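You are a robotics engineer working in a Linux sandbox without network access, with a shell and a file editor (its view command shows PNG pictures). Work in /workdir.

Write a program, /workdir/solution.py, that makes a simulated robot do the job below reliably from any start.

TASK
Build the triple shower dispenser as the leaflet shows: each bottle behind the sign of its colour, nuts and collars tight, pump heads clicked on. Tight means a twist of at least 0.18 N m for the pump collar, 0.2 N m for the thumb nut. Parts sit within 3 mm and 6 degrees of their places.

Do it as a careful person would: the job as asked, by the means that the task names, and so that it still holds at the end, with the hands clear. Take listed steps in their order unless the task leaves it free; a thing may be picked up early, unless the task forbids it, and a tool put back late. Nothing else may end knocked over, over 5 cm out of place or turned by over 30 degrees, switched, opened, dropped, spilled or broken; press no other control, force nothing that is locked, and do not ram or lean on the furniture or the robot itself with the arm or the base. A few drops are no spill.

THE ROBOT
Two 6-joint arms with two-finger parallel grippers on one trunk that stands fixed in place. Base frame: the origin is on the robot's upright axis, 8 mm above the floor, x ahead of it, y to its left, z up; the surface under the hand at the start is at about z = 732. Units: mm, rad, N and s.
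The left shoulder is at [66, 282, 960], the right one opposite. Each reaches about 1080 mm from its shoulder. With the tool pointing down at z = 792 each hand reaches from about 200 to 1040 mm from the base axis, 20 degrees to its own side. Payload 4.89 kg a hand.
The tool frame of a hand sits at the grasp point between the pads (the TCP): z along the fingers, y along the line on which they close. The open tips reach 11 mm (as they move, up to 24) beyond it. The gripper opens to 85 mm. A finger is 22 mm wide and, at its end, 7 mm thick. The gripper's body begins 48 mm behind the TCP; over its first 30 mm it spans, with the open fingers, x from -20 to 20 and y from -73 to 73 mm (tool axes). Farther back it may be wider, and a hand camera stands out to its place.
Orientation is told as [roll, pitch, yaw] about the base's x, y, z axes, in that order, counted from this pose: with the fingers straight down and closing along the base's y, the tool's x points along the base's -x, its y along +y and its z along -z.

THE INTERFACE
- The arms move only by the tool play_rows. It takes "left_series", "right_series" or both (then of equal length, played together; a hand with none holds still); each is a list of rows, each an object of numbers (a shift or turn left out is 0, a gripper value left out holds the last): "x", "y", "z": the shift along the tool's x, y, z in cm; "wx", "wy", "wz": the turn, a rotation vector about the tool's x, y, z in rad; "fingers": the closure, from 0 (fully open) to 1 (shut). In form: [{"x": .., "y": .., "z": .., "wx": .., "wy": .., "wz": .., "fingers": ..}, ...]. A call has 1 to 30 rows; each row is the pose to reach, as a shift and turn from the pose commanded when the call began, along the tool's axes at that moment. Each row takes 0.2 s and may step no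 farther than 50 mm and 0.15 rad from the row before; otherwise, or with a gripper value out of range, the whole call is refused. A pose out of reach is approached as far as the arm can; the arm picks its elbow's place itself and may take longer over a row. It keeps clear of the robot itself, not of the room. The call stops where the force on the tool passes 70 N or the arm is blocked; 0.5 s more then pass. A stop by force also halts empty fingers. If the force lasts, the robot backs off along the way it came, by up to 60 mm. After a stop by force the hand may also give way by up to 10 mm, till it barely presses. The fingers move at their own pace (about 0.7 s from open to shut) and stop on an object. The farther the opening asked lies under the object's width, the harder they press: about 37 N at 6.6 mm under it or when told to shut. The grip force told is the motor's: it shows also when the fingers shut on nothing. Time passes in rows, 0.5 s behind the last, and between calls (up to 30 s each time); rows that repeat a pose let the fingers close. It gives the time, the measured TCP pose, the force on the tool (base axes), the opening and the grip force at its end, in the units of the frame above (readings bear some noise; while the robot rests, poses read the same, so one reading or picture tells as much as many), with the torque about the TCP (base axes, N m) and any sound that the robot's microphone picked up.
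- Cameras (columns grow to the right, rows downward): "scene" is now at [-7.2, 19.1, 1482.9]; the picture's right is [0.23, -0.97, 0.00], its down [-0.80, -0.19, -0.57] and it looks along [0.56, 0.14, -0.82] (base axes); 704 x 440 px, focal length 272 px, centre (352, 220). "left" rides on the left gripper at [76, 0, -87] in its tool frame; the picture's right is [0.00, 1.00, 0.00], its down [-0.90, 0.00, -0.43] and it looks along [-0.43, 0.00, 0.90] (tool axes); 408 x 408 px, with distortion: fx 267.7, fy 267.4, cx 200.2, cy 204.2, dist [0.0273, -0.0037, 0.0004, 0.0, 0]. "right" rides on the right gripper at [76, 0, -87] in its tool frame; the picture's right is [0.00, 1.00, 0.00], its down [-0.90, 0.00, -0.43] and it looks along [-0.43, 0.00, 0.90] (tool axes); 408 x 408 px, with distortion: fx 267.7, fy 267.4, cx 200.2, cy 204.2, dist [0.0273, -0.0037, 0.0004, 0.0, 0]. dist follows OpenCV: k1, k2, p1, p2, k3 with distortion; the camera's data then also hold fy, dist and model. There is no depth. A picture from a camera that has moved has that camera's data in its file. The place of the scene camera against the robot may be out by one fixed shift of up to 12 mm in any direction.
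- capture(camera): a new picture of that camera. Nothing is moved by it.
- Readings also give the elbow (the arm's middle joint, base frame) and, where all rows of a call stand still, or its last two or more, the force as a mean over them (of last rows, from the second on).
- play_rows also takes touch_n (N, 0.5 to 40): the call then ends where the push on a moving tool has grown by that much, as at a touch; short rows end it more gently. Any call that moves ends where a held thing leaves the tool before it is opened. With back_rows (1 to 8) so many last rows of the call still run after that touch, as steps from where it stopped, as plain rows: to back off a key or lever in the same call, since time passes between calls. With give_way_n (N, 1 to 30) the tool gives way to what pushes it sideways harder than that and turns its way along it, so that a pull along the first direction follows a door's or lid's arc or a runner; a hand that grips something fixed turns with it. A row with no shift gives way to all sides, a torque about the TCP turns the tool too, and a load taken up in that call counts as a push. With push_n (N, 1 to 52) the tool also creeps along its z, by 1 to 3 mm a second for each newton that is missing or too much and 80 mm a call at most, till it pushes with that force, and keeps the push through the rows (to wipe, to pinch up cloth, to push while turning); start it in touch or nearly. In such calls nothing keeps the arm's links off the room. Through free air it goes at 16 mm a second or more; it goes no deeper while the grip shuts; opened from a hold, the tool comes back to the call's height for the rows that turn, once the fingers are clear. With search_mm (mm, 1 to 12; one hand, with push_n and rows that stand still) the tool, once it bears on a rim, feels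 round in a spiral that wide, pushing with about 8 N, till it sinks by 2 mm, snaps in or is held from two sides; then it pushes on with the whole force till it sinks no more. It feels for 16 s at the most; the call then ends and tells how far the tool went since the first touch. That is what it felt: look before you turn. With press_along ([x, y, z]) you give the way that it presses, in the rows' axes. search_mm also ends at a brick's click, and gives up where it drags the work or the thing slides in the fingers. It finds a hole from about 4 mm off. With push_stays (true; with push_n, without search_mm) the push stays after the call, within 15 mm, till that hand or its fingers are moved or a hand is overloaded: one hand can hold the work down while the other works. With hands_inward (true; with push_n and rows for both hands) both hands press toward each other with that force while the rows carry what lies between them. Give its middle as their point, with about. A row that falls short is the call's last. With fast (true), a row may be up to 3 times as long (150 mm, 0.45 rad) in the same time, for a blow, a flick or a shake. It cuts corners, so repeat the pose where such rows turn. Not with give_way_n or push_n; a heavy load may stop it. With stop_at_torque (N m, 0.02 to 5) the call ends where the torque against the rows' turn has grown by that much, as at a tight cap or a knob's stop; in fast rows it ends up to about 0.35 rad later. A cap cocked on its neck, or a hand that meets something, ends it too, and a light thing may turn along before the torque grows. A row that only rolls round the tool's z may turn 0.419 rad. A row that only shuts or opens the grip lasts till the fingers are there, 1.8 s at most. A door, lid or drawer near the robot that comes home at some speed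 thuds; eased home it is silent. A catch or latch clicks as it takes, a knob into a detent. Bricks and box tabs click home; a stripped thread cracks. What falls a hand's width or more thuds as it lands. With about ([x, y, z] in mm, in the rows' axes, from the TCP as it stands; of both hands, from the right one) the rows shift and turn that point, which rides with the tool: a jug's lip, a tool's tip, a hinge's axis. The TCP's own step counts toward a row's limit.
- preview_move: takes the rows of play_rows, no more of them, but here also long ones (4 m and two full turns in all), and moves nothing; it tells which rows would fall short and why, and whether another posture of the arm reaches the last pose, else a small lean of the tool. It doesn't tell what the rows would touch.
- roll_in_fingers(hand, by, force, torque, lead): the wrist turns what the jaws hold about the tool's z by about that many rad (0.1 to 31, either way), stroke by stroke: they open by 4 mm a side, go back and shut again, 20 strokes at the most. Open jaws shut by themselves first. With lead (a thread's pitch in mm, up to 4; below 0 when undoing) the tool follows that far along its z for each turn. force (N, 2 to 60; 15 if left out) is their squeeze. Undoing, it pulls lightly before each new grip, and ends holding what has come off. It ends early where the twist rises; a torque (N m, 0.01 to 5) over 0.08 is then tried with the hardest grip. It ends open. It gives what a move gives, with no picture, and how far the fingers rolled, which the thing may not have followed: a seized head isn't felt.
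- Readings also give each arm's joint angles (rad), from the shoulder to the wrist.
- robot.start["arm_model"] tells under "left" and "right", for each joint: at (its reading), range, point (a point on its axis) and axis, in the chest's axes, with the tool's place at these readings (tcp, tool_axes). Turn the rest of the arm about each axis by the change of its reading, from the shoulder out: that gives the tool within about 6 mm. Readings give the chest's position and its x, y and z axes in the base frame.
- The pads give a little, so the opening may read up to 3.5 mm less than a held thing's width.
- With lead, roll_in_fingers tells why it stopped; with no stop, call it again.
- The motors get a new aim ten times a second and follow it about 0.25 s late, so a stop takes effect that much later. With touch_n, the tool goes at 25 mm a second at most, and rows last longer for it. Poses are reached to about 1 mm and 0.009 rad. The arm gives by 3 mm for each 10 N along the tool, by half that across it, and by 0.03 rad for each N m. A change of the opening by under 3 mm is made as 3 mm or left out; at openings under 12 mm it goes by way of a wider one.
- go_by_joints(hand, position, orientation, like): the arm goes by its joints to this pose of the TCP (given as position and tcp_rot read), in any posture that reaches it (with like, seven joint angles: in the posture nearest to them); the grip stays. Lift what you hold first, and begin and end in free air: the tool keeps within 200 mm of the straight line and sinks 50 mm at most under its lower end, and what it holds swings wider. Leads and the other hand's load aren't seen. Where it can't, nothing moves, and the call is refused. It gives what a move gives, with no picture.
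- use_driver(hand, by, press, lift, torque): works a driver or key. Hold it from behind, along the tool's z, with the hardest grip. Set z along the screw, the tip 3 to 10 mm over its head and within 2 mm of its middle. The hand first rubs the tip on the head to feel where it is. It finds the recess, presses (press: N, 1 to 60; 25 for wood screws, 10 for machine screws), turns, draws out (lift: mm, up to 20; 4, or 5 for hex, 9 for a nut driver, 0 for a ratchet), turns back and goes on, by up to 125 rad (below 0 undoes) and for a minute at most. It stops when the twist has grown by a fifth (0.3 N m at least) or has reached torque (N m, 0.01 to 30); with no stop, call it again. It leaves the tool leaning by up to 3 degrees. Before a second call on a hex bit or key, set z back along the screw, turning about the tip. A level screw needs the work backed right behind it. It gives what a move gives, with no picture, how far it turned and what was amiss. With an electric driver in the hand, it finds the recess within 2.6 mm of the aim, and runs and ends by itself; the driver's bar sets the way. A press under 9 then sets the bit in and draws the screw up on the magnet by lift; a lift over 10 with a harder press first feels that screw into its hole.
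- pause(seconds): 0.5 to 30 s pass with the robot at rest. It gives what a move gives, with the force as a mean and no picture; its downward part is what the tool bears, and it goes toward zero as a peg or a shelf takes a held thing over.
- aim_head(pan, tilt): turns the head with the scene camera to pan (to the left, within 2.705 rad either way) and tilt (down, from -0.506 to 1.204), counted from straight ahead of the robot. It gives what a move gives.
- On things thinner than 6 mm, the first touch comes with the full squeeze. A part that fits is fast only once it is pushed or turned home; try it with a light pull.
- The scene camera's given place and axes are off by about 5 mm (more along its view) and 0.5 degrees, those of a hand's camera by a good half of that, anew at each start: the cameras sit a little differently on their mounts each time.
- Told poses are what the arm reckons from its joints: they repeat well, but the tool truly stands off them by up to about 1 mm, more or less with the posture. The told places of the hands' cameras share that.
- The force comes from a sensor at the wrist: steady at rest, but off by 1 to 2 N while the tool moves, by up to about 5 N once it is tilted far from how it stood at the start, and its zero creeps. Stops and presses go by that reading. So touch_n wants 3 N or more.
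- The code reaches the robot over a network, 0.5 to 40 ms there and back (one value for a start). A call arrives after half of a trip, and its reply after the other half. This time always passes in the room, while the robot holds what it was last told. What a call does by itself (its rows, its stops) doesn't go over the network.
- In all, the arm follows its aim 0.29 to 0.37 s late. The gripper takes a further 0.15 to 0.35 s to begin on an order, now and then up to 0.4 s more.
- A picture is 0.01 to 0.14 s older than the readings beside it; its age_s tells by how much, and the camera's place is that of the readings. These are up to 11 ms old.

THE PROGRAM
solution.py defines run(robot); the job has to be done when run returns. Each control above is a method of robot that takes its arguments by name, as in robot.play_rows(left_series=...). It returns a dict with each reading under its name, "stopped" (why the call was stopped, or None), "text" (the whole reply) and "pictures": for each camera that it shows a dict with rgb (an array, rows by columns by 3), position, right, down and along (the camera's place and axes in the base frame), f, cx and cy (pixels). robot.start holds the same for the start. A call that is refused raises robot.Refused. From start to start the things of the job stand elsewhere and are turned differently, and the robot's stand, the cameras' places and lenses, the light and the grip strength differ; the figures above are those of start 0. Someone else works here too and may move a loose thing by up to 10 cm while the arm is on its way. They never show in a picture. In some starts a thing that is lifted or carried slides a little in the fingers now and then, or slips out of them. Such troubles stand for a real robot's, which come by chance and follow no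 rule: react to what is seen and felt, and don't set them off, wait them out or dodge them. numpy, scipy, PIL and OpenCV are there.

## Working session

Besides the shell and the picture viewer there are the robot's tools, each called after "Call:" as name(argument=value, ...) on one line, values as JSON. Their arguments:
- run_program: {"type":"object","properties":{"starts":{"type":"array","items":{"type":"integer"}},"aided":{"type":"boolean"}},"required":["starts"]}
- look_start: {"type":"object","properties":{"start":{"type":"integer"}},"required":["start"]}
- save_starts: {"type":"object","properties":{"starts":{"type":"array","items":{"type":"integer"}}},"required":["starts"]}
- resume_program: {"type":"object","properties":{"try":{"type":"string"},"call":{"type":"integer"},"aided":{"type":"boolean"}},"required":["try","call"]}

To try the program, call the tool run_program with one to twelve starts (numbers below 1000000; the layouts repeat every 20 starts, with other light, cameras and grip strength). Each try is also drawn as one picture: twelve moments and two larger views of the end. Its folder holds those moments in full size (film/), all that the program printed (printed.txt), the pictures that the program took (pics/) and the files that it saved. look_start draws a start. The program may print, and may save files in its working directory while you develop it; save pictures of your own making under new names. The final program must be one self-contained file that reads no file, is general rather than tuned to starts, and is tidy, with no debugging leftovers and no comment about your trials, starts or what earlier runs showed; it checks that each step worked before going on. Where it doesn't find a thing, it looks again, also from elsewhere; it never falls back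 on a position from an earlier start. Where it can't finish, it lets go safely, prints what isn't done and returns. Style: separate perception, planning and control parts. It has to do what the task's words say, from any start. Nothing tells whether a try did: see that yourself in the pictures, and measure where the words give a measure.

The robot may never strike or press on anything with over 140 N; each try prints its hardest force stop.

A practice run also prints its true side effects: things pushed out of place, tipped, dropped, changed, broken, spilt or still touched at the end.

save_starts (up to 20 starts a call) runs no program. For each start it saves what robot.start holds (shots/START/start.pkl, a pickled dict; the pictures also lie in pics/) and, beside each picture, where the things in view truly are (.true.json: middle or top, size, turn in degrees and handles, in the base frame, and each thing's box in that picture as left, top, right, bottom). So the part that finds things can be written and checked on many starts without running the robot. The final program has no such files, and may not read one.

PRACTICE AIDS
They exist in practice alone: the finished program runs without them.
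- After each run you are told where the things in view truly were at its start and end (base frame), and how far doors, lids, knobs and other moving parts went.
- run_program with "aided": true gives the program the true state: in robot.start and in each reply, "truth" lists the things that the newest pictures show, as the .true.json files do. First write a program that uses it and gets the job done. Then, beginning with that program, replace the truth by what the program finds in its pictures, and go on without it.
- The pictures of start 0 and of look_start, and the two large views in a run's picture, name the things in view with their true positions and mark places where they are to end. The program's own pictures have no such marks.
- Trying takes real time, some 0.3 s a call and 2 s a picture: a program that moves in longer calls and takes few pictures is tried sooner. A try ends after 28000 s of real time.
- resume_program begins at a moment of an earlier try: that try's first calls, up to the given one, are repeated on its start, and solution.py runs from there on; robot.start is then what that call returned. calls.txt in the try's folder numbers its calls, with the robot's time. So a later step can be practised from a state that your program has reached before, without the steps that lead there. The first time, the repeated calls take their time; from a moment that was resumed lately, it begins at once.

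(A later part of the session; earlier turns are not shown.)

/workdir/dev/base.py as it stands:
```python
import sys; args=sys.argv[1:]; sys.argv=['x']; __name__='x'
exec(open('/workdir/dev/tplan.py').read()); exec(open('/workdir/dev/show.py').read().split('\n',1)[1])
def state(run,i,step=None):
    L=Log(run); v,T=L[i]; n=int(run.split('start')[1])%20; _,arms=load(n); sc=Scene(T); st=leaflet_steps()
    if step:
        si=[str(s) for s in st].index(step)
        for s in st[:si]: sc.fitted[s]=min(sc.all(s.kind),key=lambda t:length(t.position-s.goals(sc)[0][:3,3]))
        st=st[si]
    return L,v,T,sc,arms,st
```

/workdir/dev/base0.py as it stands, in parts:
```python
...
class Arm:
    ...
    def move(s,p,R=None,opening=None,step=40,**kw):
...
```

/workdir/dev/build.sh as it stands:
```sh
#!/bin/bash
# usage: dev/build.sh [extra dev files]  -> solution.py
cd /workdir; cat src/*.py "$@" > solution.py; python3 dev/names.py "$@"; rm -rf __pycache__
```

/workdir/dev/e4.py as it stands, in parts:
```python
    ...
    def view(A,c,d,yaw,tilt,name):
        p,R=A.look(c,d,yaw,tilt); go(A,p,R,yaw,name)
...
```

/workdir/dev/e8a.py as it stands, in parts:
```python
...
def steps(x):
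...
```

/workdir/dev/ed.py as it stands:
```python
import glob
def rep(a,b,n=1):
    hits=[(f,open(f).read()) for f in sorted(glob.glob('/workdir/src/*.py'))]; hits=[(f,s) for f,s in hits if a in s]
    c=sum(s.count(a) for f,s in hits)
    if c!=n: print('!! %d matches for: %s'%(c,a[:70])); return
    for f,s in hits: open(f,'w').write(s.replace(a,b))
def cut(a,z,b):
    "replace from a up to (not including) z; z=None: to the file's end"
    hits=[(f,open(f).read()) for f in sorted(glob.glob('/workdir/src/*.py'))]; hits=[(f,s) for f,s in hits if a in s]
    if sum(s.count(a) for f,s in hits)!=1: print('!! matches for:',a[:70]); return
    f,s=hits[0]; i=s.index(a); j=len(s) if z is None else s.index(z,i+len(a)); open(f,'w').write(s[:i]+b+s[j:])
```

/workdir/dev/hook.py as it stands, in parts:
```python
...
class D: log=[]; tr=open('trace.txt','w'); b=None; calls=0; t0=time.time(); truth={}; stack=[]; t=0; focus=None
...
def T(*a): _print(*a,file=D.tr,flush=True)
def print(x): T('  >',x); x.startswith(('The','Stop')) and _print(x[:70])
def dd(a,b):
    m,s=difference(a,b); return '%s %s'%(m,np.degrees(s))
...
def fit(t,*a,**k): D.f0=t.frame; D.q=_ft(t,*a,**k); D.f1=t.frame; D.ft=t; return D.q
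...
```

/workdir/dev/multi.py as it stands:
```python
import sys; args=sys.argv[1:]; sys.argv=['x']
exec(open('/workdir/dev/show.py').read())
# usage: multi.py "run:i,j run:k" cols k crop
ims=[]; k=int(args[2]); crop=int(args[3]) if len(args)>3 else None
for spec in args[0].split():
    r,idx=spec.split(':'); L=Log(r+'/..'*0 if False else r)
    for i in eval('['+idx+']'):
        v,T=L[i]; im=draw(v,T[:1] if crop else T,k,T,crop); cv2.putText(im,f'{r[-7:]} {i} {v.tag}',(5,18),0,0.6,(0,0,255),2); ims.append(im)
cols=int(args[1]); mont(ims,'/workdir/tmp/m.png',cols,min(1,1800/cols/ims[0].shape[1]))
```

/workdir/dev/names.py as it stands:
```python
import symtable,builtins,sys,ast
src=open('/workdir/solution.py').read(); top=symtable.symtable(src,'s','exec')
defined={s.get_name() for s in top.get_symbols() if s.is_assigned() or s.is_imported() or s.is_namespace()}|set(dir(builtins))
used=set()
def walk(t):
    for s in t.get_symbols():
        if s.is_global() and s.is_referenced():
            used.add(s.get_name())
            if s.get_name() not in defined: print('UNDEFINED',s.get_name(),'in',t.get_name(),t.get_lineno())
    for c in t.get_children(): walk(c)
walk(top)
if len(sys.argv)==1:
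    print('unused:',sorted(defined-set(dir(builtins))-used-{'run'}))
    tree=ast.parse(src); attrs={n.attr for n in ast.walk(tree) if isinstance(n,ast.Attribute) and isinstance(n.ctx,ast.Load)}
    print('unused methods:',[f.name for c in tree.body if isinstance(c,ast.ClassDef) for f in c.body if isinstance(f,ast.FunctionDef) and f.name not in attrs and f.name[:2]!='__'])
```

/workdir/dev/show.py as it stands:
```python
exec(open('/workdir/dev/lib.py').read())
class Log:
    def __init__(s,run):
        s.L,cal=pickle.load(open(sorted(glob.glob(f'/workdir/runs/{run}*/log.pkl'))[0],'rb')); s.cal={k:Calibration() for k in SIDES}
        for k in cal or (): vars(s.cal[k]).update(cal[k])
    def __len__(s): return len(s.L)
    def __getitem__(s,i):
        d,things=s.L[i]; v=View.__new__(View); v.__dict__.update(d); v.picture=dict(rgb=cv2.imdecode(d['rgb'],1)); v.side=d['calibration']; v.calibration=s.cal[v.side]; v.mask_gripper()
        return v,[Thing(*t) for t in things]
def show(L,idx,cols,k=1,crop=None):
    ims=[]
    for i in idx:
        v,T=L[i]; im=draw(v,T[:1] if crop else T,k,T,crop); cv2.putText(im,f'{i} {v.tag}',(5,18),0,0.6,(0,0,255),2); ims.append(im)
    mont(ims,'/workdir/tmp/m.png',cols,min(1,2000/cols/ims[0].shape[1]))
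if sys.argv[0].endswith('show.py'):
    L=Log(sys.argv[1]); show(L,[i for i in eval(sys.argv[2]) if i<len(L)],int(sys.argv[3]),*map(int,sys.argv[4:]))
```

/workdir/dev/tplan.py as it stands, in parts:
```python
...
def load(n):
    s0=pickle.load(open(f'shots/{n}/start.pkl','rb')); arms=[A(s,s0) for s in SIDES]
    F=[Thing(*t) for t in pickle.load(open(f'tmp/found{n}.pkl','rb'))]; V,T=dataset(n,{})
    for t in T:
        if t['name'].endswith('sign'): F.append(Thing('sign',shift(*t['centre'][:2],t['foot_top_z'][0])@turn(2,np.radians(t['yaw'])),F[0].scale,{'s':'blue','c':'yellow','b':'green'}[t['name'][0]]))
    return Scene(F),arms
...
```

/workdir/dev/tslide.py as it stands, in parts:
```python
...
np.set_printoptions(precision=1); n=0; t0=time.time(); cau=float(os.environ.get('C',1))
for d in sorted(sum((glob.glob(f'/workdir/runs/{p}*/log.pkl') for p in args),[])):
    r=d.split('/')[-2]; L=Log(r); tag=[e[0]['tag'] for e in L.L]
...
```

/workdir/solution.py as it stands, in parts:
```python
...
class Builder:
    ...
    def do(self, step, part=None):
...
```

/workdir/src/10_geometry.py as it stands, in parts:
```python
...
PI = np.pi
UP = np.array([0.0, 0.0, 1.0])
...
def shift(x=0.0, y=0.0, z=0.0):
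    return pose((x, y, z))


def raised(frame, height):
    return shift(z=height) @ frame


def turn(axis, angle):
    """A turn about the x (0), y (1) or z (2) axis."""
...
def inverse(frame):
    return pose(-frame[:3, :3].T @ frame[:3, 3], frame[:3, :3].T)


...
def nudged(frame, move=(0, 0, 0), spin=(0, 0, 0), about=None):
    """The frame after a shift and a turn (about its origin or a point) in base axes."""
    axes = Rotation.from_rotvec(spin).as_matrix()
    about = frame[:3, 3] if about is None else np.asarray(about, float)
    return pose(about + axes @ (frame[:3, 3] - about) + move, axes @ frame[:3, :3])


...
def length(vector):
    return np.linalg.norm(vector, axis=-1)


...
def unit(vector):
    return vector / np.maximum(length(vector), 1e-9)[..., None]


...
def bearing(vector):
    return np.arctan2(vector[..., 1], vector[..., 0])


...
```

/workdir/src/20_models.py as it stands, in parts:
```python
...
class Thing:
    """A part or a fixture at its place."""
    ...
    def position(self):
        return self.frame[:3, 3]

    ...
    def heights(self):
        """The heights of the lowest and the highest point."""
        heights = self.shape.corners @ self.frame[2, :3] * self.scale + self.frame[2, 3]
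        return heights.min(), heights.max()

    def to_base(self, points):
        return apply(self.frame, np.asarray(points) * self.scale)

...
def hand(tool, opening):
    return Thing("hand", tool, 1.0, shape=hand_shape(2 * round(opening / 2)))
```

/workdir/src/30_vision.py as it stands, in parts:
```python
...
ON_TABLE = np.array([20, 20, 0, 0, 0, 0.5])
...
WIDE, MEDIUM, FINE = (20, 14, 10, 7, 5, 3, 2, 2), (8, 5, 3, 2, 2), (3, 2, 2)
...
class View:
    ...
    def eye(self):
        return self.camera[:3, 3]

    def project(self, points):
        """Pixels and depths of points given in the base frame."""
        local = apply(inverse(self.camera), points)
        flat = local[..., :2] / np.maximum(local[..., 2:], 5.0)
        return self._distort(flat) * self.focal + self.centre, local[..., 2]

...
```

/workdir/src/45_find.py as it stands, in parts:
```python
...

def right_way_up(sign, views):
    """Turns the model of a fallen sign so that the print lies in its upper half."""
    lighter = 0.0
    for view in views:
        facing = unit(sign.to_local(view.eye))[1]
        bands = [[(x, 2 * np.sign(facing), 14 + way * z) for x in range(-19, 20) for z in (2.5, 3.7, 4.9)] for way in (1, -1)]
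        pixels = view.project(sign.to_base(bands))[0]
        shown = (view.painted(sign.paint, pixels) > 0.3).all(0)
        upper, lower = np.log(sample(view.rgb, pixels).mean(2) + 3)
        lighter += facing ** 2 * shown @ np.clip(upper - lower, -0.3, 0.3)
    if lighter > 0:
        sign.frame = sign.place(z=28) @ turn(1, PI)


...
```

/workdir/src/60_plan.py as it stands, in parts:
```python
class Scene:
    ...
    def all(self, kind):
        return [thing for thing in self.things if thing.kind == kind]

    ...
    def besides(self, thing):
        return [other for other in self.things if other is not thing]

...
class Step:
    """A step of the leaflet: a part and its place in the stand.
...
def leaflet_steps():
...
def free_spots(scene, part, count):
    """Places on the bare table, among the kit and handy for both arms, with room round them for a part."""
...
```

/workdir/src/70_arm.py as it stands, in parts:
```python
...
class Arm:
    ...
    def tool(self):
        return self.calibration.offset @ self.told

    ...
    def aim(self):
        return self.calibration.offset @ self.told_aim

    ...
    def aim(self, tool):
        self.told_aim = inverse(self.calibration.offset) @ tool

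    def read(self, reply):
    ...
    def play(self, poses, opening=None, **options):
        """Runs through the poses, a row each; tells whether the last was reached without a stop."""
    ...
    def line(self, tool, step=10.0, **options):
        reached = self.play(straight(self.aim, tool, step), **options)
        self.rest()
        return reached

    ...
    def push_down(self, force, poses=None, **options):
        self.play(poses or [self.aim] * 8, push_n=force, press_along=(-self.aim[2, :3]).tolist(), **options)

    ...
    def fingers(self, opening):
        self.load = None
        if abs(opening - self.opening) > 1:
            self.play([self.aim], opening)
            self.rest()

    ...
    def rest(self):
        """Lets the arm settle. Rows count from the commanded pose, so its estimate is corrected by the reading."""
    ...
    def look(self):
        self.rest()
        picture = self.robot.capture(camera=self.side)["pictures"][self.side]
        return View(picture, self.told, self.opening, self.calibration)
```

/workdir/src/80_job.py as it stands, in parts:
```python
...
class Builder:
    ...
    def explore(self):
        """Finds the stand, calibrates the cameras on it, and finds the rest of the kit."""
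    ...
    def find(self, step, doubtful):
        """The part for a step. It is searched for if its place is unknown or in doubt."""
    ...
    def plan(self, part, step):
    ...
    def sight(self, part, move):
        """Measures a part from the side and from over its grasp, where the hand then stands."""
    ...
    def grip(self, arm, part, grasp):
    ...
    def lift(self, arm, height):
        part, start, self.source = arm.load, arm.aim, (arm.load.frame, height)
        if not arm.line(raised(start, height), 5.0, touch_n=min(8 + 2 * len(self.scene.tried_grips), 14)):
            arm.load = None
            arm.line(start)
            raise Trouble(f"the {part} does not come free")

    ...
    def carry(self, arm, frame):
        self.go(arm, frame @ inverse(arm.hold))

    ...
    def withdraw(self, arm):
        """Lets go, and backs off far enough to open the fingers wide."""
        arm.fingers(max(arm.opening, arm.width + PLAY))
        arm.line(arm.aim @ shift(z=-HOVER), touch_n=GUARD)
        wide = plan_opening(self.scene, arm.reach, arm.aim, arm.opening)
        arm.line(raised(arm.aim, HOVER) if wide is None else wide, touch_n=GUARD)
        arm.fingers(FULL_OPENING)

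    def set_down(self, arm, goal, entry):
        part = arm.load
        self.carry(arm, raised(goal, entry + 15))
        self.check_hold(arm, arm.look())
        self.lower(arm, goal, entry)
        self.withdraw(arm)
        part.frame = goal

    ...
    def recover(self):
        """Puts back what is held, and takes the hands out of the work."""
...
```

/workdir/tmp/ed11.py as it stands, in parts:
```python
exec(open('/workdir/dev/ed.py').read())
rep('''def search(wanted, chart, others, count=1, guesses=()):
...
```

```bash
cd /workdir && cat > dev/x_board.py <<'EOF'

def weigh(arm,s):
    arm.rest(); r=arm.robot.pause(seconds=s); return np.r_[r[arm.side+'_contact_force'][2],100*np.array(r[arm.side+'_torque'][:2])]
def shot(arm,tag):
    D.stack.append(tag); v=arm.look(); D.stack.pop(); return v
def bz():
    return [(u['foot_top_z'],u['yaw']) for u in D.truth if 'board' in u['name']]
_feel=Arm.feel
def feel(s,move,force=4.):
    a=s.tool; r=_feel(s,move,force); T('    feel',force,r,dd(a,s.tool),s.force,'low %.1f'%(hand(s.tool,s.opening).heights[0]-D.b.scene.level),s.stopped[:150]); return r
Arm.feel=feel
def _run(robot):
    b=D.b=Builder(robot); steps=leaflet_steps(); b.explore(); sc=b.scene
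    step=Step('head',steps[-3].place,13,8.3)
    for n in range(3):
        part=b.find(step,None); move=b.plan(part,step); arm=move.arm
        for k in range((1,6,6)[n]):
          try:
            if k==0: b.sight(part,move)
            else: fit(part,[shot(arm,'sight')],ON_TABLE,sc.besides(part))
            w0=weigh(arm,.5),weigh(arm,3); b.grip(arm,part,move.grasp); start=arm.aim; shot(arm,'grip'); twist=k%3==2; f0=part.frame
            if twist: arm.play([nudged(start,i*.5*UP,.4*np.sin(i*PI/6)*UP) for i in range(1,31)])
            arm.line(raised(start,30),5.,touch_n=10); w1=weigh(arm,.5),weigh(arm,3); shot(arm,'lift')
            T('@',n,k,'twist'*twist,'dw',w1[0]-w0[0],w1[1]-w0[1],bz(),'view',len(D.log)-1)
            arm.line(nudged(start,(8,8,45))); shot(arm,'shift'); arm.line(raised(start,18))
            if k==(0,5,5)[n]: break
            arm.line(start,3.,touch_n=4)
            if arm.aim[2,3]>start[2,3]+3: arm.push_down(6,search_mm=3)
            b.withdraw(arm); part.frame=f0
          except Trouble: b.recover()
        if bz() and bz()[0][0][1]>sc.level+35: T('@ stuck at the end'); arm.line(start,3.,touch_n=4); b.withdraw(arm); break
        spot=free_spots(sc,part,1)[0]; g=f0.copy(); g[:3,3]=*spot,sc.level
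        arm.line(raised(start,30)); b.set_down(arm,g,10); sc.fitted[n]=part
    sc.fitted.clear(); step=steps[3]
    part=b.find(step,None); move=b.plan(part,step); arm=move.arm; b.sight(part,move); b.grip(arm,part,move.grasp); b.lift(arm,30)
    g=shift(*free_spots(sc,part,1)[0],sc.level+3)@turn(2,bearing(part.frame[:3,0]))@turn(0,.4); b.carry(arm,raised(g,20)); arm.line(g@inverse(arm.hold)); arm.fingers(60); b.withdraw(arm)
    b.do(step,part)
ATTEMPTS=4
EOF
dev/build.sh dev/hook.py dev/x_board.py
```

```text
(no output)
```

Call:
run_program(starts=[155,175], aided=true)

```text
start 155: the program ran to its end; ended at 640 s after 433 calls; force stops 0; side effects: none; picture: runs/039_start155/film.png
truly, at the start (base frame, mm): dispenser stand middle [502.0, 57.0, 790.0], turned -74.0 degrees; drip tray middle [725.0, 335.0, 742.0], turned -107.0 degrees; square bottle middle [553.0, 390.0, 787.0], turned -90.0 degrees; shampoo sign middle [405.0, 319.0, 751.0], turned -74.0 degrees; pump insert middle [562.0, -203.0, 803.0], turned -62.0 degrees; square bottle middle [474.0, 391.0, 787.0], turned -105.0 degrees; conditioner sign middle [370.0, 440.0, 751.0], turned -74.0 degrees; pump insert middle [587.0, -248.0, 803.0], turned -62.0 degrees; square bottle middle [534.0, 324.0, 787.0], turned -92.0 degrees; body wash sign middle [388.0, 379.0, 751.0], turned -74.0 degrees; pump insert middle [611.0, -293.0, 803.0], turned -62.0 degrees; locking bar middle [319.0, 79.0, 750.0], turned -86.0 degrees; pump collar middle [478.0, -129.0, 741.0], turned 108.0 degrees; pump head middle [406.0, -204.0, 753.0], turned 151.0 degrees; pump collar middle [472.0, -233.0, 741.0], turned -169.0 degrees; pump head middle [390.0, -280.0, 754.0], turned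 -93.0 degrees
truly, at the end (base frame, mm): dispenser stand middle [502.0, 57.0, 790.0], turned -74.0 degrees; drip tray middle [725.0, 335.0, 742.0], turned -107.0 degrees; square bottle middle [553.0, 390.0, 787.0], turned -90.0 degrees; shampoo sign middle [405.0, 319.0, 751.0], turned -74.0 degrees; pump insert middle [562.0, -203.0, 803.0], turned -62.0 degrees; square bottle middle [474.0, 391.0, 787.0], turned -105.0 degrees; conditioner sign middle [370.0, 440.0, 751.0], turned -74.0 degrees; square bottle middle [534.0, 324.0, 787.0], turned -92.0 degrees; body wash sign middle [388.0, 379.0, 751.0], turned -74.0 degrees; locking bar middle [319.0, 79.0, 750.0], turned -86.0 degrees; pump collar middle [478.0, -129.0, 741.0], turned 108.0 degrees; pump collar middle [484.0, -242.0, 741.0], turned -166.0 degrees; pump collar middle [486.0, -287.0, 741.0], turned 94.0 degrees; pump head middle [601.0, 65.0, 759.0], turned -96.0 degrees; thumb nut middle [342.0, -135.0, 740.0], turned -11.0 degrees; bar rest middle [319.0, 79.0, 740.0], turned -86.0 degrees
e "solution.py", line 1784, in set_down
    self.check_hold(arm, arm.look())
    ~~~~~~~~~~~~~~~^^^^^^^^^^^^^^^^^
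  File "solution.py", line 1995, in g
    try: r=f(*a,**k)
           ~^^^^^^^^
  File "solution.py", line 1759, in check_hold
    frame = find_slide(arm.load, view, caution)
  File "solution.py", line 863, in find_slide
    best = tried(np.zeros(4))
  File "solution.py", line 857, in tried
    trial = load.at(nudged(load.frame @ turn(2, twist), sink * down + aside * axes[:, 0], swing * axes[:, 1], pinch))
            ^^^^^^^
AttributeError: 'NoneType' object has no attribute 'at'

start 175: the program ran to its end; ended at 365 s after 223 calls; force stops 0; side effects: none; picture: runs/039_start175/film.png
truly, at the start (base frame, mm): dispenser stand middle [502.0, 57.0, 790.0], turned -74.0 degrees; drip tray middle [725.0, 335.0, 742.0], turned -107.0 degrees; square bottle middle [553.0, 390.0, 787.0], turned -90.0 degrees; pump insert middle [562.0, -203.0, 803.0], turned -62.0 degrees; square bottle middle [474.0, 391.0, 787.0], turned -105.0 degrees; pump insert middle [587.0, -248.0, 803.0], turned -62.0 degrees; square bottle middle [534.0, 324.0, 787.0], turned -92.0 degrees; pump insert middle [611.0, -293.0, 803.0], turned -62.0 degrees; locking bar middle [319.0, 79.0, 750.0], turned -86.0 degrees; pump collar middle [478.0, -129.0, 741.0], turned 108.0 degrees; pump collar middle [486.0, -287.0, 741.0], turned 94.0 degrees; pump rest middle [587.0, -248.0, 783.0], turned -62.0 degrees; leaflet middle [791.0, -39.0, 872.0], turned -94.0 degrees; sign rest middle [388.0, 379.0, 739.0], turned -74.0 degrees; peg board middle [399.0, -280.0, 742.0], turned -93.0 degrees
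truly, at the end (base frame, mm): dispenser stand middle [501.0, 62.0, 790.0], turned -73.0 degrees; drip tray middle [725.0, 335.0, 742.0], turned -107.0 degrees; square bottle middle [553.0, 390.0, 787.0], turned -90.0 degrees; shampoo sign middle [405.0, 319.0, 751.0], turned -74.0 degrees; square bottle middle [474.0, 391.0, 787.0], turned -105.0 degrees; conditioner sign middle [370.0, 440.0, 751.0], turned -74.0 degrees; square bottle middle [534.0, 324.0, 787.0], turned -92.0 degrees; body wash sign middle [388.0, 379.0, 751.0], turned -74.0 degrees; locking bar middle [319.0, 79.0, 750.0], turned -86.0 degrees; pump collar middle [478.0, -129.0, 741.0], turned 108.0 degrees; pump head middle [648.0, 200.0, 753.0], turned -21.0 degrees; thumb nut middle [342.0, -135.0, 740.0], turned -11.0 degrees; peg board middle [596.0, 229.0, 742.0], turned -21.0 degrees; leaflet middle [791.0, -39.0, 872.0], turned -94.0 degrees; bar rest middle [319.0, 79.0, 740.0], turned -86.0 degrees; sign rest middle [388.0, 379.0, 739.0], turned -74.0 degrees
e "solution.py", line 1784, in set_down
    self.check_hold(arm, arm.look())
    ~~~~~~~~~~~~~~~^^^^^^^^^^^^^^^^^
  File "solution.py", line 1995, in g
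    try: r=f(*a,**k)
           ~^^^^^^^^
  File "solution.py", line 1759, in check_hold
    frame = find_slide(arm.load, view, caution)
  File "solution.py", line 863, in find_slide
    best = tried(np.zeros(4))
  File "solution.py", line 857, in tried
    trial = load.at(nudged(load.frame @ turn(2, twist), sink * down + aside * axes[:, 0], swing * axes[:, 1], pinch))
            ^^^^^^^
AttributeError: 'NoneType' object has no attribute 'at'
```

```bash
cd /workdir; for r in runs/039*; do echo $r; grep "^@\|!!\|feel\|held.*/4[0-9]\|Error" $r/trace.txt | sed 's/  */ /g' | cut -c1-230; done
```

```text
runs/039_start155
@ 0 0 dw [ -1.4 -5. -11. ] [ -1.3 -6. -10. ] [] view 21
 feel 4.0 True [ -0.2 0. -14.3] [0. 0. 0.] [-0.9 0.3 0.6] low 8.6 
@ 1 0 dw [-0.9 -8. 10. ] [-0.9 -9. 11. ] [] view 27
@ 1 1 dw [ -0.2 -10. -12. ] [ 0.2 -11. -13. ] [] view 31
@ 1 2 twist dw [ -1.5 -10. -5. ] [-1.5 -8. 0. ] [] view 35
@ 1 3 dw [-0.7 18. -7. ] [-1. 15. -8.] [] view 39
@ 1 4 dw [ -0.5 -15. -1. ] [ -0.5 -12. -1. ] [] view 43
@ 1 5 twist dw [-1.1 -5. 11. ] [ -1.3 -10. 7. ] [] view 47
 feel 4.0 True [-2.1 -0.7 -6.1] [-0.2 0.2 0.1] [ 1. 0.3 -1. ] low 23.2 
 !! the head is not where it was in sight [view 52 call 306]
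 !! the fingers did not close on the head in grip [view 53 call 315]
 !! the fingers did not close on the head in grip [view 54 call 332]
 !! the fingers did not close on the head in grip [view 55 call 349]
 !! the fingers did not close on the head in grip [view 56 call 366]
 !! the fingers did not close on the head in grip [view 57 call 383]
 !! 'NoneType' object has no attribute 'at' in check_hold [view 58 call 397]
AttributeError: 'NoneType' object has no attribute 'at'
runs/039_start175
@ 0 0 dw [-1.3 2. 0. ] [-0.9 0. -6. ] [] view 21
 feel 4.0 True [ 0. 0.1 -1.9] [-0.1 -0.1 0. ] [ 0.7 -0.1 0.5] low 21.5 
 !! the head is not where it was in sight [view 26 call 120]
 !! the fingers did not close on the head in grip [view 27 call 129]
 !! the fingers did not close on the head in grip [view 28 call 146]
 !! the fingers did not close on the head in grip [view 29 call 163]
 !! the fingers did not close on the head in grip [view 30 call 180]
 !! the fingers did not close on the head in grip [view 31 call 197]
 !! 'NoneType' object has no attribute 'at' in check_hold [view 32 call 211]
AttributeError: 'NoneType' object has no attribute 'at'
```

```bash
cd /workdir && python3 dev/multi.py "039_start155:21,27,31,35,39,43,47 039_start175:21" 4 1
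```

```text
(no output)
```

View /workdir/tmp/m.png

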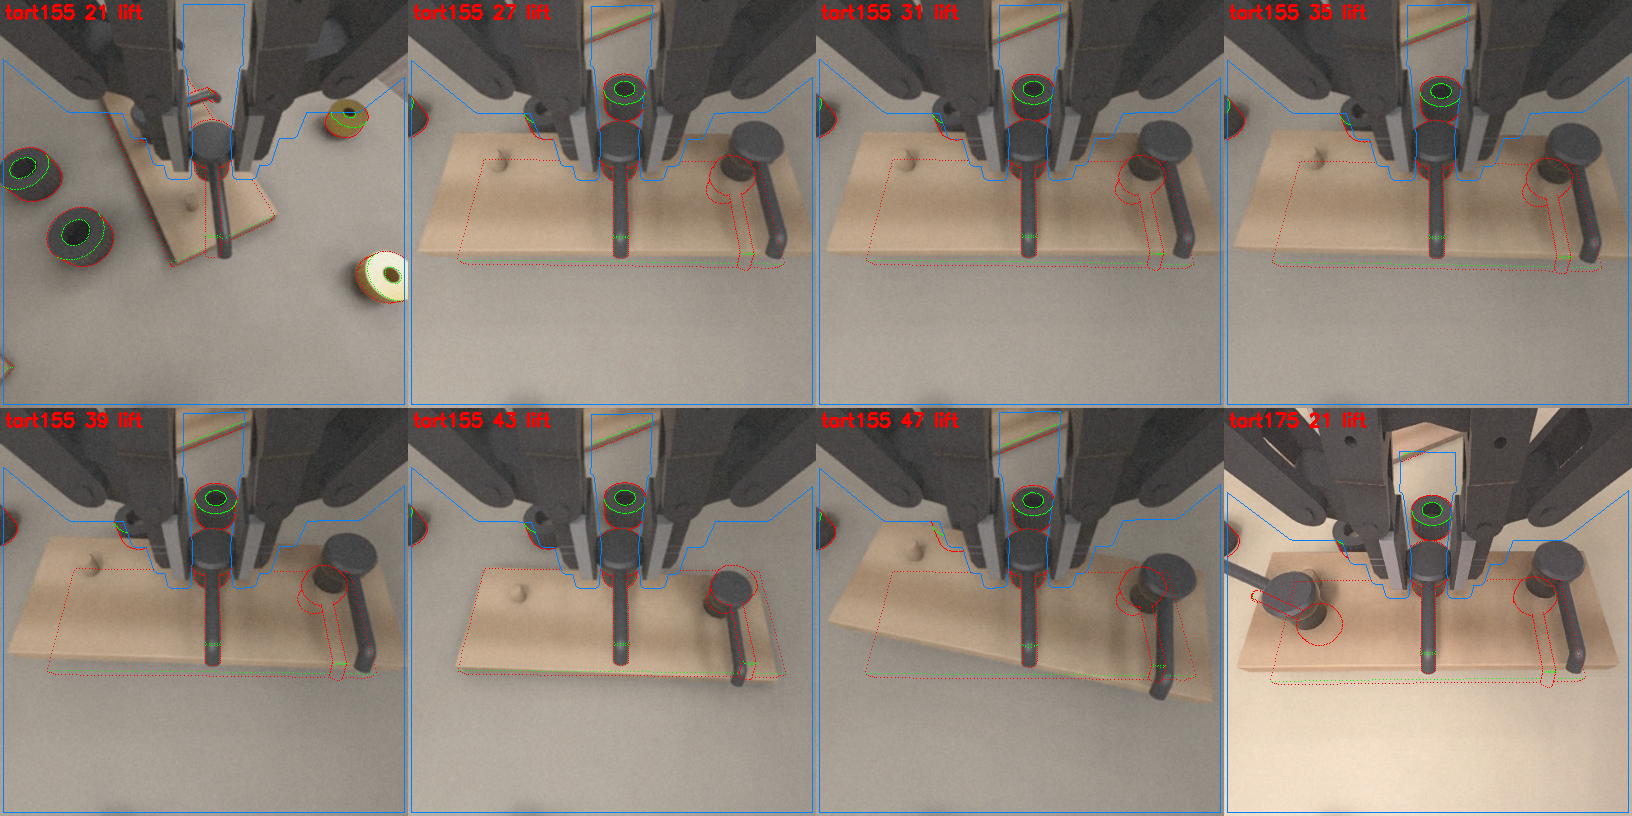

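```bash
cd /workdir; sed -n 1,94p src/30_vision.py
```

```text
# =============================================================================
# PERCEPTION: the models' edges are matched with edges in the hand cameras' pictures
# =============================================================================
NEARBY = np.array([3, 3, 0, 0, 0, 0.03])
ON_TABLE = np.array([20, 20, 0, 0, 0, 0.5])
UPRIGHT = np.array([20, 20, 10, 0, 0, 0.5])
ANY_WAY = np.array([20, 20, 10, 0.3, 0.3, 0.5])
WIDE, MEDIUM, FINE = (20, 14, 10, 7, 5, 3, 2, 2), (8, 5, 3, 2, 2), (3, 2, 2)
PAINTS = ("dark", "blue", "green", "yellow", "wood", "pale")


class Calibration:
    """How a hand's camera truly sits on its mount, and how far the hand stands off its told place."""

    def __init__(self):
        self.mount, self.offset = np.eye(4), np.eye(4)


class View:
    """A picture from a hand camera, with the places of the camera and of its hand."""

    def __init__(self, picture, told_tool, opening, calibration):
        self.picture, self.told_tool, self.opening, self.calibration = picture, told_tool, opening, calibration
        axes = np.column_stack([picture[key] for key in ("right", "down", "along")])
        self.told = pose(picture["position"], Rotation.from_matrix(axes).as_matrix())
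        self.focal = np.array([picture["f"], picture.get("fy", picture["f"])])
        self.centre = np.array([picture["cx"], picture["cy"]])
        self.distortion = np.array(picture.get("dist", np.zeros(5)), float)
        self.mask_gripper()

    def mask_gripper(self):
        self.clear = np.zeros(self.rgb.shape[:2], np.uint8)
        self.clear[3:-3, 3:-3] = 1
        for corners in fingers_and_palm(self.opening):
            outline = cv2.convexHull(self.project(apply(self.tool, corners))[0].round().astype(np.int32))
            cv2.fillConvexPoly(self.clear, outline, 0)
            cv2.polylines(self.clear, [outline], True, 0, 5)
        black = np.median(self.rgb[self.clear == 0], axis=0) + 3
        self.white = black / black.mean() * np.percentile(self.rgb[self.clear > 0].mean(1), 80)

    @property
    def rgb(self):
        return np.asarray(self.picture["rgb"], np.float32)

    @property
    def camera(self):
        return self.calibration.offset @ self.told @ self.calibration.mount

    @property
    def tool(self):
        return self.calibration.offset @ self.told_tool

    @property
    def eye(self):
        return self.camera[:3, 3]

    def project(self, points):
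        """Pixels and depths of points given in the base frame."""
        local = apply(inverse(self.camera), points)
        flat = local[..., :2] / np.maximum(local[..., 2:], 5.0)
        return self._distort(flat) * self.focal + self.centre, local[..., 2]

    def _distort(self, flat):
        k1, k2, p1, p2, k3 = self.distortion
        x, y = flat[..., 0], flat[..., 1]
        r2 = np.minimum(x * x + y * y, 2.0)
        radial = 1 + r2 * (k1 + r2 * (k2 + r2 * k3))
        return np.stack([x * radial + 2 * p1 * x * y + p2 * (r2 + 2 * x * x),
                         y * radial + p1 * (r2 + 2 * y * y) + 2 * p2 * x * y], -1)

    def sees(self, pixels):
        """Whether pixels lie in the picture and off the gripper."""
        columns = np.clip(pixels[..., 0].round().astype(int), 0, self.clear.shape[1] - 1)
        rows = np.clip(pixels[..., 1].round().astype(int), 0, self.clear.shape[0] - 1)
        return self.clear[rows, columns] > 0

    def tones(self):
        """The picture with its hues smoothed and strengthened."""
        grey = self.rgb.mean(2, keepdims=True)
        return grey + 2.6 * cv2.GaussianBlur(self.rgb - grey, (0, 0), 0.8)

    def paints(self):
        """How well each pixel suits each paint, from 0 to 255. The gripper gives the white balance."""
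        red, green, blue = np.moveaxis(np.log((cv2.GaussianBlur(self.rgb, (0, 0), 0.7) + 3) / self.white), -1, 0)
        warm, gold, light = red - green, green - blue, (red + green + blue) / 3
        grey = ramp(np.hypot(warm, gold), 0.42, 0.27)
        paints = (grey * ramp(light, -0.3, -0.6),
                  ramp(warm + gold, -0.2, -0.4) * ramp(gold, 0, -0.1),
                  ramp(warm, -0.15, -0.3) * ramp(gold, -0.05, 0.1),
                  ramp(2 * gold - warm, 0.4, 0.7) * ramp(warm, -0.15, -0.05),
                  ramp(warm + gold, 0.25, 0.45) * ramp(warm, 0.02, 0.12),
                  grey * ramp(light, -0.9, -0.55))
```

```bash
cd /workdir && cat > /tmp/e.py <<'EOF'
exec(open('/workdir/dev/ed.py').read())
rep('''def right_way_up(sign, views):''','''def share_carried(load, before, after):
    """The share of the edges, off the hand and its load, that have stayed put in the picture while the hand moved."""
    def slopes(view):
        return np.dstack(np.gradient(cv2.GaussianBlur(view.tones, (0, 0), 1.5), axis=(0, 1)))

    outline = cv2.convexHull(after.project(load.to_base(load.shape.corners))[0].round().astype(np.int32))
    clear = cv2.erode(cv2.fillConvexPoly(after.clear.copy(), outline, 0), np.ones((17, 17), np.uint8))
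    first, second = slopes(before)[clear > 0], slopes(after)[clear > 0]
    edges = length(first) > 5
    return (length(second - first) < 0.5 * length(first))[edges].sum() / (edges.sum() + 500)


def right_way_up(sign, views):''')
EOF
python3 /tmp/e.py; dev/build.sh dev/hook.py; cat > dev/talong.py <<'EOF'
exec(open('/workdir/dev/base.py').read())
import glob,os
for d in sorted(sum((glob.glob(f'/workdir/runs/{p}*') for p in args),[])):
    r=os.path.basename(d); L=Log(r); o=[]
    for i in range(2,len(L)):
        tags=[L.L[j][0]['tag'] for j in (i-2,i-1,i)]
        if tags[1:] in(['lift','shift'],['lift','lift']) or tags==['sight','insert','insert']:
            v,T=L[i]; o.append('%d%s:%.2f'%(i-1,T[0].kind[0],share_carried(T[0],L[i-1][0],v)))
    print(r,' '.join(o).replace('0.','.'))
EOF
python3 dev/talong.py 039 038_start155 038_start158 038_start144 020_start15 027_start15 2>&1 | tail
```

```text
Traceback (most recent call last):
  File "/workdir/dev/talong.py", line 4, in <module>
    r=os.path.basename(d); L=Log(r); o=[]
                             ~~~^^^
  File "<string>", line 3, in __init__
IndexError: list index out of range
```

```bash
cd /workdir && ls runs/020_start15 runs/027_start15; python3 dev/talong.py 039 038_start155 038_start158 038_start144 2>&1 | tail; grep -A40 "== left head" runs/027_start15/trace.txt | grep "==\|>\|pick"| cut -c1-120;  grep -A60 "== left head" runs/020_start15/trace.txt | grep "==\|>\|pick" | cut -c1-120; df -h /workdir | tail -1
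```

```text
runs/020_start15:
calls.txt
film
film.png
pics
printed.txt
solution.py
trace.txt

runs/027_start15:
calls.txt
film
film.png
log.pkl
pics
printed.txt
solution.py
trace.txt
038_start144 20t:.00 29s:.01 38s:.01 47s:.00 53b:.00 59b:.00 65b:.03 71b:.00 77n:.00 83n:.00 89i:.01 95i:.01 101i:.01 107c:.00 113c:.00 119c:.01 125h:.01 132h:.00 139h:.01
038_start155 23t:.00 32s:.00 41s:.01 50s:.01 56b:.01 62b:.00 68b:.00 74b:.00 80n:.00 86n:.08 92i:.00 98i:.00 104i:.00 110c:.01 116c:.01 122c:.00 128h:.00 135h:.20 148h:.30 159h:.31 172h:.02 179h:.01 190h:.00 213s:.00 354s:.00
038_start158 20t:.00 29s:.01 46s:.02 55s:.03 69b:.01 84b:.00 90b:.01 96b:.00 102n:.00 108n:.01 114i:.00 120i:.01 126i:.00 132c:.00 138c:.00 144c:.01 150h:.01 157h:.00 173h:.00
039_start155 21h:.05 27h:.77 31h:.77 35h:.76 39h:.78 43h:.05 47h:.78
039_start175 21h:.79
/dev/vda        252G  4.6G   77G   6% /
```

```bash
cd /workdir && cat > dev/x_board.py <<'EOF'

def shot(arm,tag):
    D.stack.append(tag); v=arm.look(); D.stack.pop(); return v
_feel=Arm.feel
def feel(s,move,force=4.):
    a=s.tool; r=_feel(s,move,force); T('    feel',force,r,dd(a,s.tool),s.force,'low %.1f'%(hand(s.tool,s.opening).heights[0]-D.b.scene.level),s.stopped[:150]); return r
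Arm.feel=feel
def _run(robot):
    b=D.b=Builder(robot); steps=leaflet_steps(); b.explore(); sc=b.scene
    step=Step('head',steps[-3].place,13,8.3); board=sc.all('board')[0]; T('@ board',board.position,np.degrees(bearing(board.frame[:3,0])))
    for n,at in enumerate([(409,-280),(406,-339)]):
        part=min(sc.all('head'),key=lambda t:length(t.position[:2]-at)); move=b.plan(part,step); arm=move.arm; out=[]
        toward=unit(np.r_[np.array([399,-280])-at,0])
        for k,mode in enumerate('PDWVRJS'*2):
          try:
            if k==0: b.sight(part,move)
            else: fit(part,[shot(arm,'sight')],ON_TABLE,sc.besides(part),WIDE)
            b.grip(arm,part,move.grasp); start=arm.aim; f0=part.frame; p=part.position+5*UP
            ring=lambda a:np.array([np.cos(a),np.sin(a),0])
            if mode=='D': arm.play([nudged(start,i*UP,.05*np.cross(UP,toward),p) for i in range(1,16)])
            if mode=='W': arm.play([nudged(start,i*.25*UP,.05*ring(i*PI/4),p) for i in range(1,61)])
            if mode=='V': arm.play([nudged(start,(1+i*.5)*UP,.09*ring(i*PI/3),p) for i in range(1,31)])
            if mode=='R': arm.play([nudged(start,(1+i*.5)*UP,.09*np.sin(i*PI/3)*board.frame[:3,0],p) for i in range(1,31)])
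            if mode=='J': arm.play([raised(start,60)]*2,fast=True)
            if mode=='S': arm.play([nudged(start,i*.5*UP+4*ring(i*PI/3)) for i in range(1,31)])
            arm.line(raised(start,30),5.); v=shot(arm,'lift'); arm.line(nudged(start,(8,8,45))); q=share_carried(part,v,shot(arm,'shift'))
            T('@',n,mode,'%.2f'%q,'view',len(D.log)-2); out.append(mode+'-+'[int(q>.3)])
            arm.line(raised(start,18)); arm.line(start,3.,touch_n=4)
            if arm.aim[2,3]>start[2,3]+3: arm.push_down(6,search_mm=5)
            T('    back',dd(start,arm.tool)); out[-1]+='(%.0f)'%(arm.tool[2,3]-start[2,3]); f1=part.frame
            b.withdraw(arm); part.frame=raised(f1,f0[2,3]-f1[2,3])
          except Trouble: b.recover(); out.append('!')
        T('@@',n,*out)
    step=steps[3]
    part=b.find(step,None); move=b.plan(part,step); arm=move.arm; b.sight(part,move); b.grip(arm,part,move.grasp); b.lift(arm,30)
    g=shift(400,-60,sc.level+3)@turn(2,-1.57)@turn(0,.4); b.carry(arm,raised(g,20)); arm.line(g@inverse(arm.hold)); arm.fingers(60); b.withdraw(arm)
    b.do(step,part)
ATTEMPTS=4
EOF
dev/build.sh dev/hook.py dev/x_board.py; cat > /tmp/t.py <<'EOF'
exec(open('/workdir/dev/base.py').read())
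L,v,T,sc,arms,st=state('039_start155',20)
print(free_spots(sc,Thing('sign',np.eye(4),.92,'green'),3))
EOF
python3 /tmp/t.py
```

```text
[array([600., 240.]), array([630., 120.]), array([420., -90.])]
```

```bash
cd /workdir && sed -i 's/g=shift(400,-60,sc.level+3)/g=shift(640,220,sc.level+3)/' dev/x_board.py && dev/build.sh dev/hook.py dev/x_board.py
```

```text
(no output)
```

Call:
run_program(starts=[155,175], aided=true)

```text
start 155: the program ran to its end; ended at 1392 s after 951 calls; force stops 0; side effects: none; picture: runs/040_start155/film.png
truly, at the start (base frame, mm): dispenser stand middle [502.0, 57.0, 790.0], turned -74.0 degrees; drip tray middle [725.0, 335.0, 742.0], turned -107.0 degrees; square bottle middle [553.0, 390.0, 787.0], turned -90.0 degrees; shampoo sign middle [405.0, 319.0, 751.0], turned -74.0 degrees; pump insert middle [562.0, -203.0, 803.0], turned -62.0 degrees; square bottle middle [474.0, 391.0, 787.0], turned -105.0 degrees; conditioner sign middle [370.0, 440.0, 751.0], turned -74.0 degrees; pump insert middle [587.0, -248.0, 803.0], turned -62.0 degrees; square bottle middle [534.0, 324.0, 787.0], turned -92.0 degrees; body wash sign middle [388.0, 379.0, 751.0], turned -74.0 degrees; pump insert middle [611.0, -293.0, 803.0], turned -62.0 degrees; locking bar middle [319.0, 79.0, 750.0], turned -86.0 degrees; pump collar middle [478.0, -129.0, 741.0], turned 108.0 degrees; pump head middle [406.0, -204.0, 753.0], turned 151.0 degrees; pump collar middle [472.0, -233.0, 741.0], turned -169.0 degrees; pump head middle [390.0, -280.0, 754.0], turned -93.0 degrees
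truly, at the end (base frame, mm): dispenser stand middle [502.0, 57.0, 790.0], turned -74.0 degrees; drip tray middle [725.0, 335.0, 742.0], turned -107.0 degrees; square bottle middle [553.0, 390.0, 787.0], turned -90.0 degrees; shampoo sign middle [405.0, 319.0, 751.0], turned -74.0 degrees; pump insert middle [562.0, -203.0, 803.0], turned -62.0 degrees; square bottle middle [474.0, 391.0, 787.0], turned -105.0 degrees; conditioner sign middle [370.0, 440.0, 751.0], turned -74.0 degrees; pump insert middle [587.0, -248.0, 803.0], turned -62.0 degrees; square bottle middle [534.0, 324.0, 787.0], turned -92.0 degrees; body wash sign middle [464.0, -18.0, 755.0], turned 106.0 degrees; pump insert middle [611.0, -293.0, 803.0], turned -62.0 degrees; locking bar middle [319.0, 79.0, 750.0], turned -86.0 degrees; pump collar middle [478.0, -129.0, 741.0], turned 108.0 degrees; pump head middle [413.0, -203.0, 753.0], turned 156.0 degrees; pump collar middle [472.0, -233.0, 741.0], turned -169.0 degrees; pump head middle [387.0, -248.0, 749.0], turned 166.0 degrees

start 175: the program ran to its end; ended at 1462 s after 954 calls; force stops 0; side effects: none; picture: runs/040_start175/film.png
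truly, at the start (base frame, mm): dispenser stand middle [502.0, 57.0, 790.0], turned -74.0 degrees; drip tray middle [725.0, 335.0, 742.0], turned -107.0 degrees; square bottle middle [553.0, 390.0, 787.0], turned -90.0 degrees; pump insert middle [562.0, -203.0, 803.0], turned -62.0 degrees; square bottle middle [474.0, 391.0, 787.0], turned -105.0 degrees; pump insert middle [587.0, -248.0, 803.0], turned -62.0 degrees; square bottle middle [534.0, 324.0, 787.0], turned -92.0 degrees; pump insert middle [611.0, -293.0, 803.0], turned -62.0 degrees; locking bar middle [319.0, 79.0, 750.0], turned -86.0 degrees; pump collar middle [478.0, -129.0, 741.0], turned 108.0 degrees; pump collar middle [486.0, -287.0, 741.0], turned 94.0 degrees; pump rest middle [587.0, -248.0, 783.0], turned -62.0 degrees; leaflet middle [791.0, -39.0, 872.0], turned -94.0 degrees; sign rest middle [388.0, 379.0, 739.0], turned -74.0 degrees; peg board middle [399.0, -280.0, 742.0], turned -93.0 degrees
truly, at the end (base frame, mm): dispenser stand middle [502.0, 57.0, 790.0], turned -74.0 degrees; drip tray middle [725.0, 335.0, 742.0], turned -107.0 degrees; square bottle middle [553.0, 390.0, 787.0], turned -90.0 degrees; shampoo sign middle [405.0, 319.0, 751.0], turned -74.0 degrees; square bottle middle [474.0, 391.0, 787.0], turned -105.0 degrees; square bottle middle [534.0, 324.0, 787.0], turned -92.0 degrees; body wash sign middle [464.0, -17.0, 755.0], turned 106.0 degrees; locking bar middle [319.0, 79.0, 750.0], turned -86.0 degrees; pump collar middle [478.0, -129.0, 741.0], turned 108.0 degrees; pump head middle [442.0, -179.0, 740.0], turned 26.0 degrees; pump collar middle [474.0, -233.0, 741.0], turned -170.0 degrees; twine spool middle [410.0, -801.0, 780.0], turned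 -89.0 degrees; sleep mask box middle [424.0, -946.0, 771.0], turned 93.0 degrees; toilet roll middle [631.0, -805.0, 783.0], turned 91.0 degrees
```

```bash
cd /workdir; for r in runs/040*; do echo $r; grep "^@@\|@ b\|!!\|feel\|held.*/4[0-9]\|Error" $r/trace.txt | sed 's/  */ /g' | cut -c1-230; done
```

```text
runs/040_start155
@ board [ 398.3 -279. 733.2] -93.61344202980692
@@ 0 P+(0) D+(1) W+(1) V+(0) R+(-0) J-(-0) S-(10) P-(0) D-(-0) W-(-0) V-(0) R-(-0) J-(0) S-(0)
 !! the head lies otherwise than it seemed in sight [view 63 call 478]
@@ 1 ! D+(0) W+(0) V+(0) R+(1) J+(0) S+(0) P+(0) D+(1) W+(0) V+(0) R+(1) J+(1) S+(0)
 feel 3 True [-0.2 0. -3.1] [0. 0. 0.] [ 0.2 4.3 -4.3] low -0.9 
 held 46.4/45.9 t1328.5
 feel 4.0 True [-0.2 0.2 -5.3] [ 0. -0. -0.1] [ 0.3 3. -4.1] low 20.4 
runs/040_start175
@ board [ 399.1 -279.8 732.3] -93.09748382993389
@@ 0 P+(0) D+(0) W+(0) V+(0) R+(1) J-(0) S-(1) P-(0) D-(0) W-(-0) V+(1) R+(-0) J+(-0) S-(-0)
 !! the head lies otherwise than it seemed in sight [view 63 call 482]
@@ 1 ! D+(0) W+(1) V+(1) R+(1) J+(1) S+(0) P+(0) D+(0) W+(0) V+(0) R+(1) J+(0) S+(1)
 feel 3 True [-0.1 0. -1.9] [0. 0. 0.] [ 1.2 3. -0.9] low 0.2 
 held 46.2/46.1 t1400.5
 feel 4.0 True [ -0.6 -0.5 -12.2] [0. 0. 0.] [ 1. 1.9 -0.7] low 19.4 
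```

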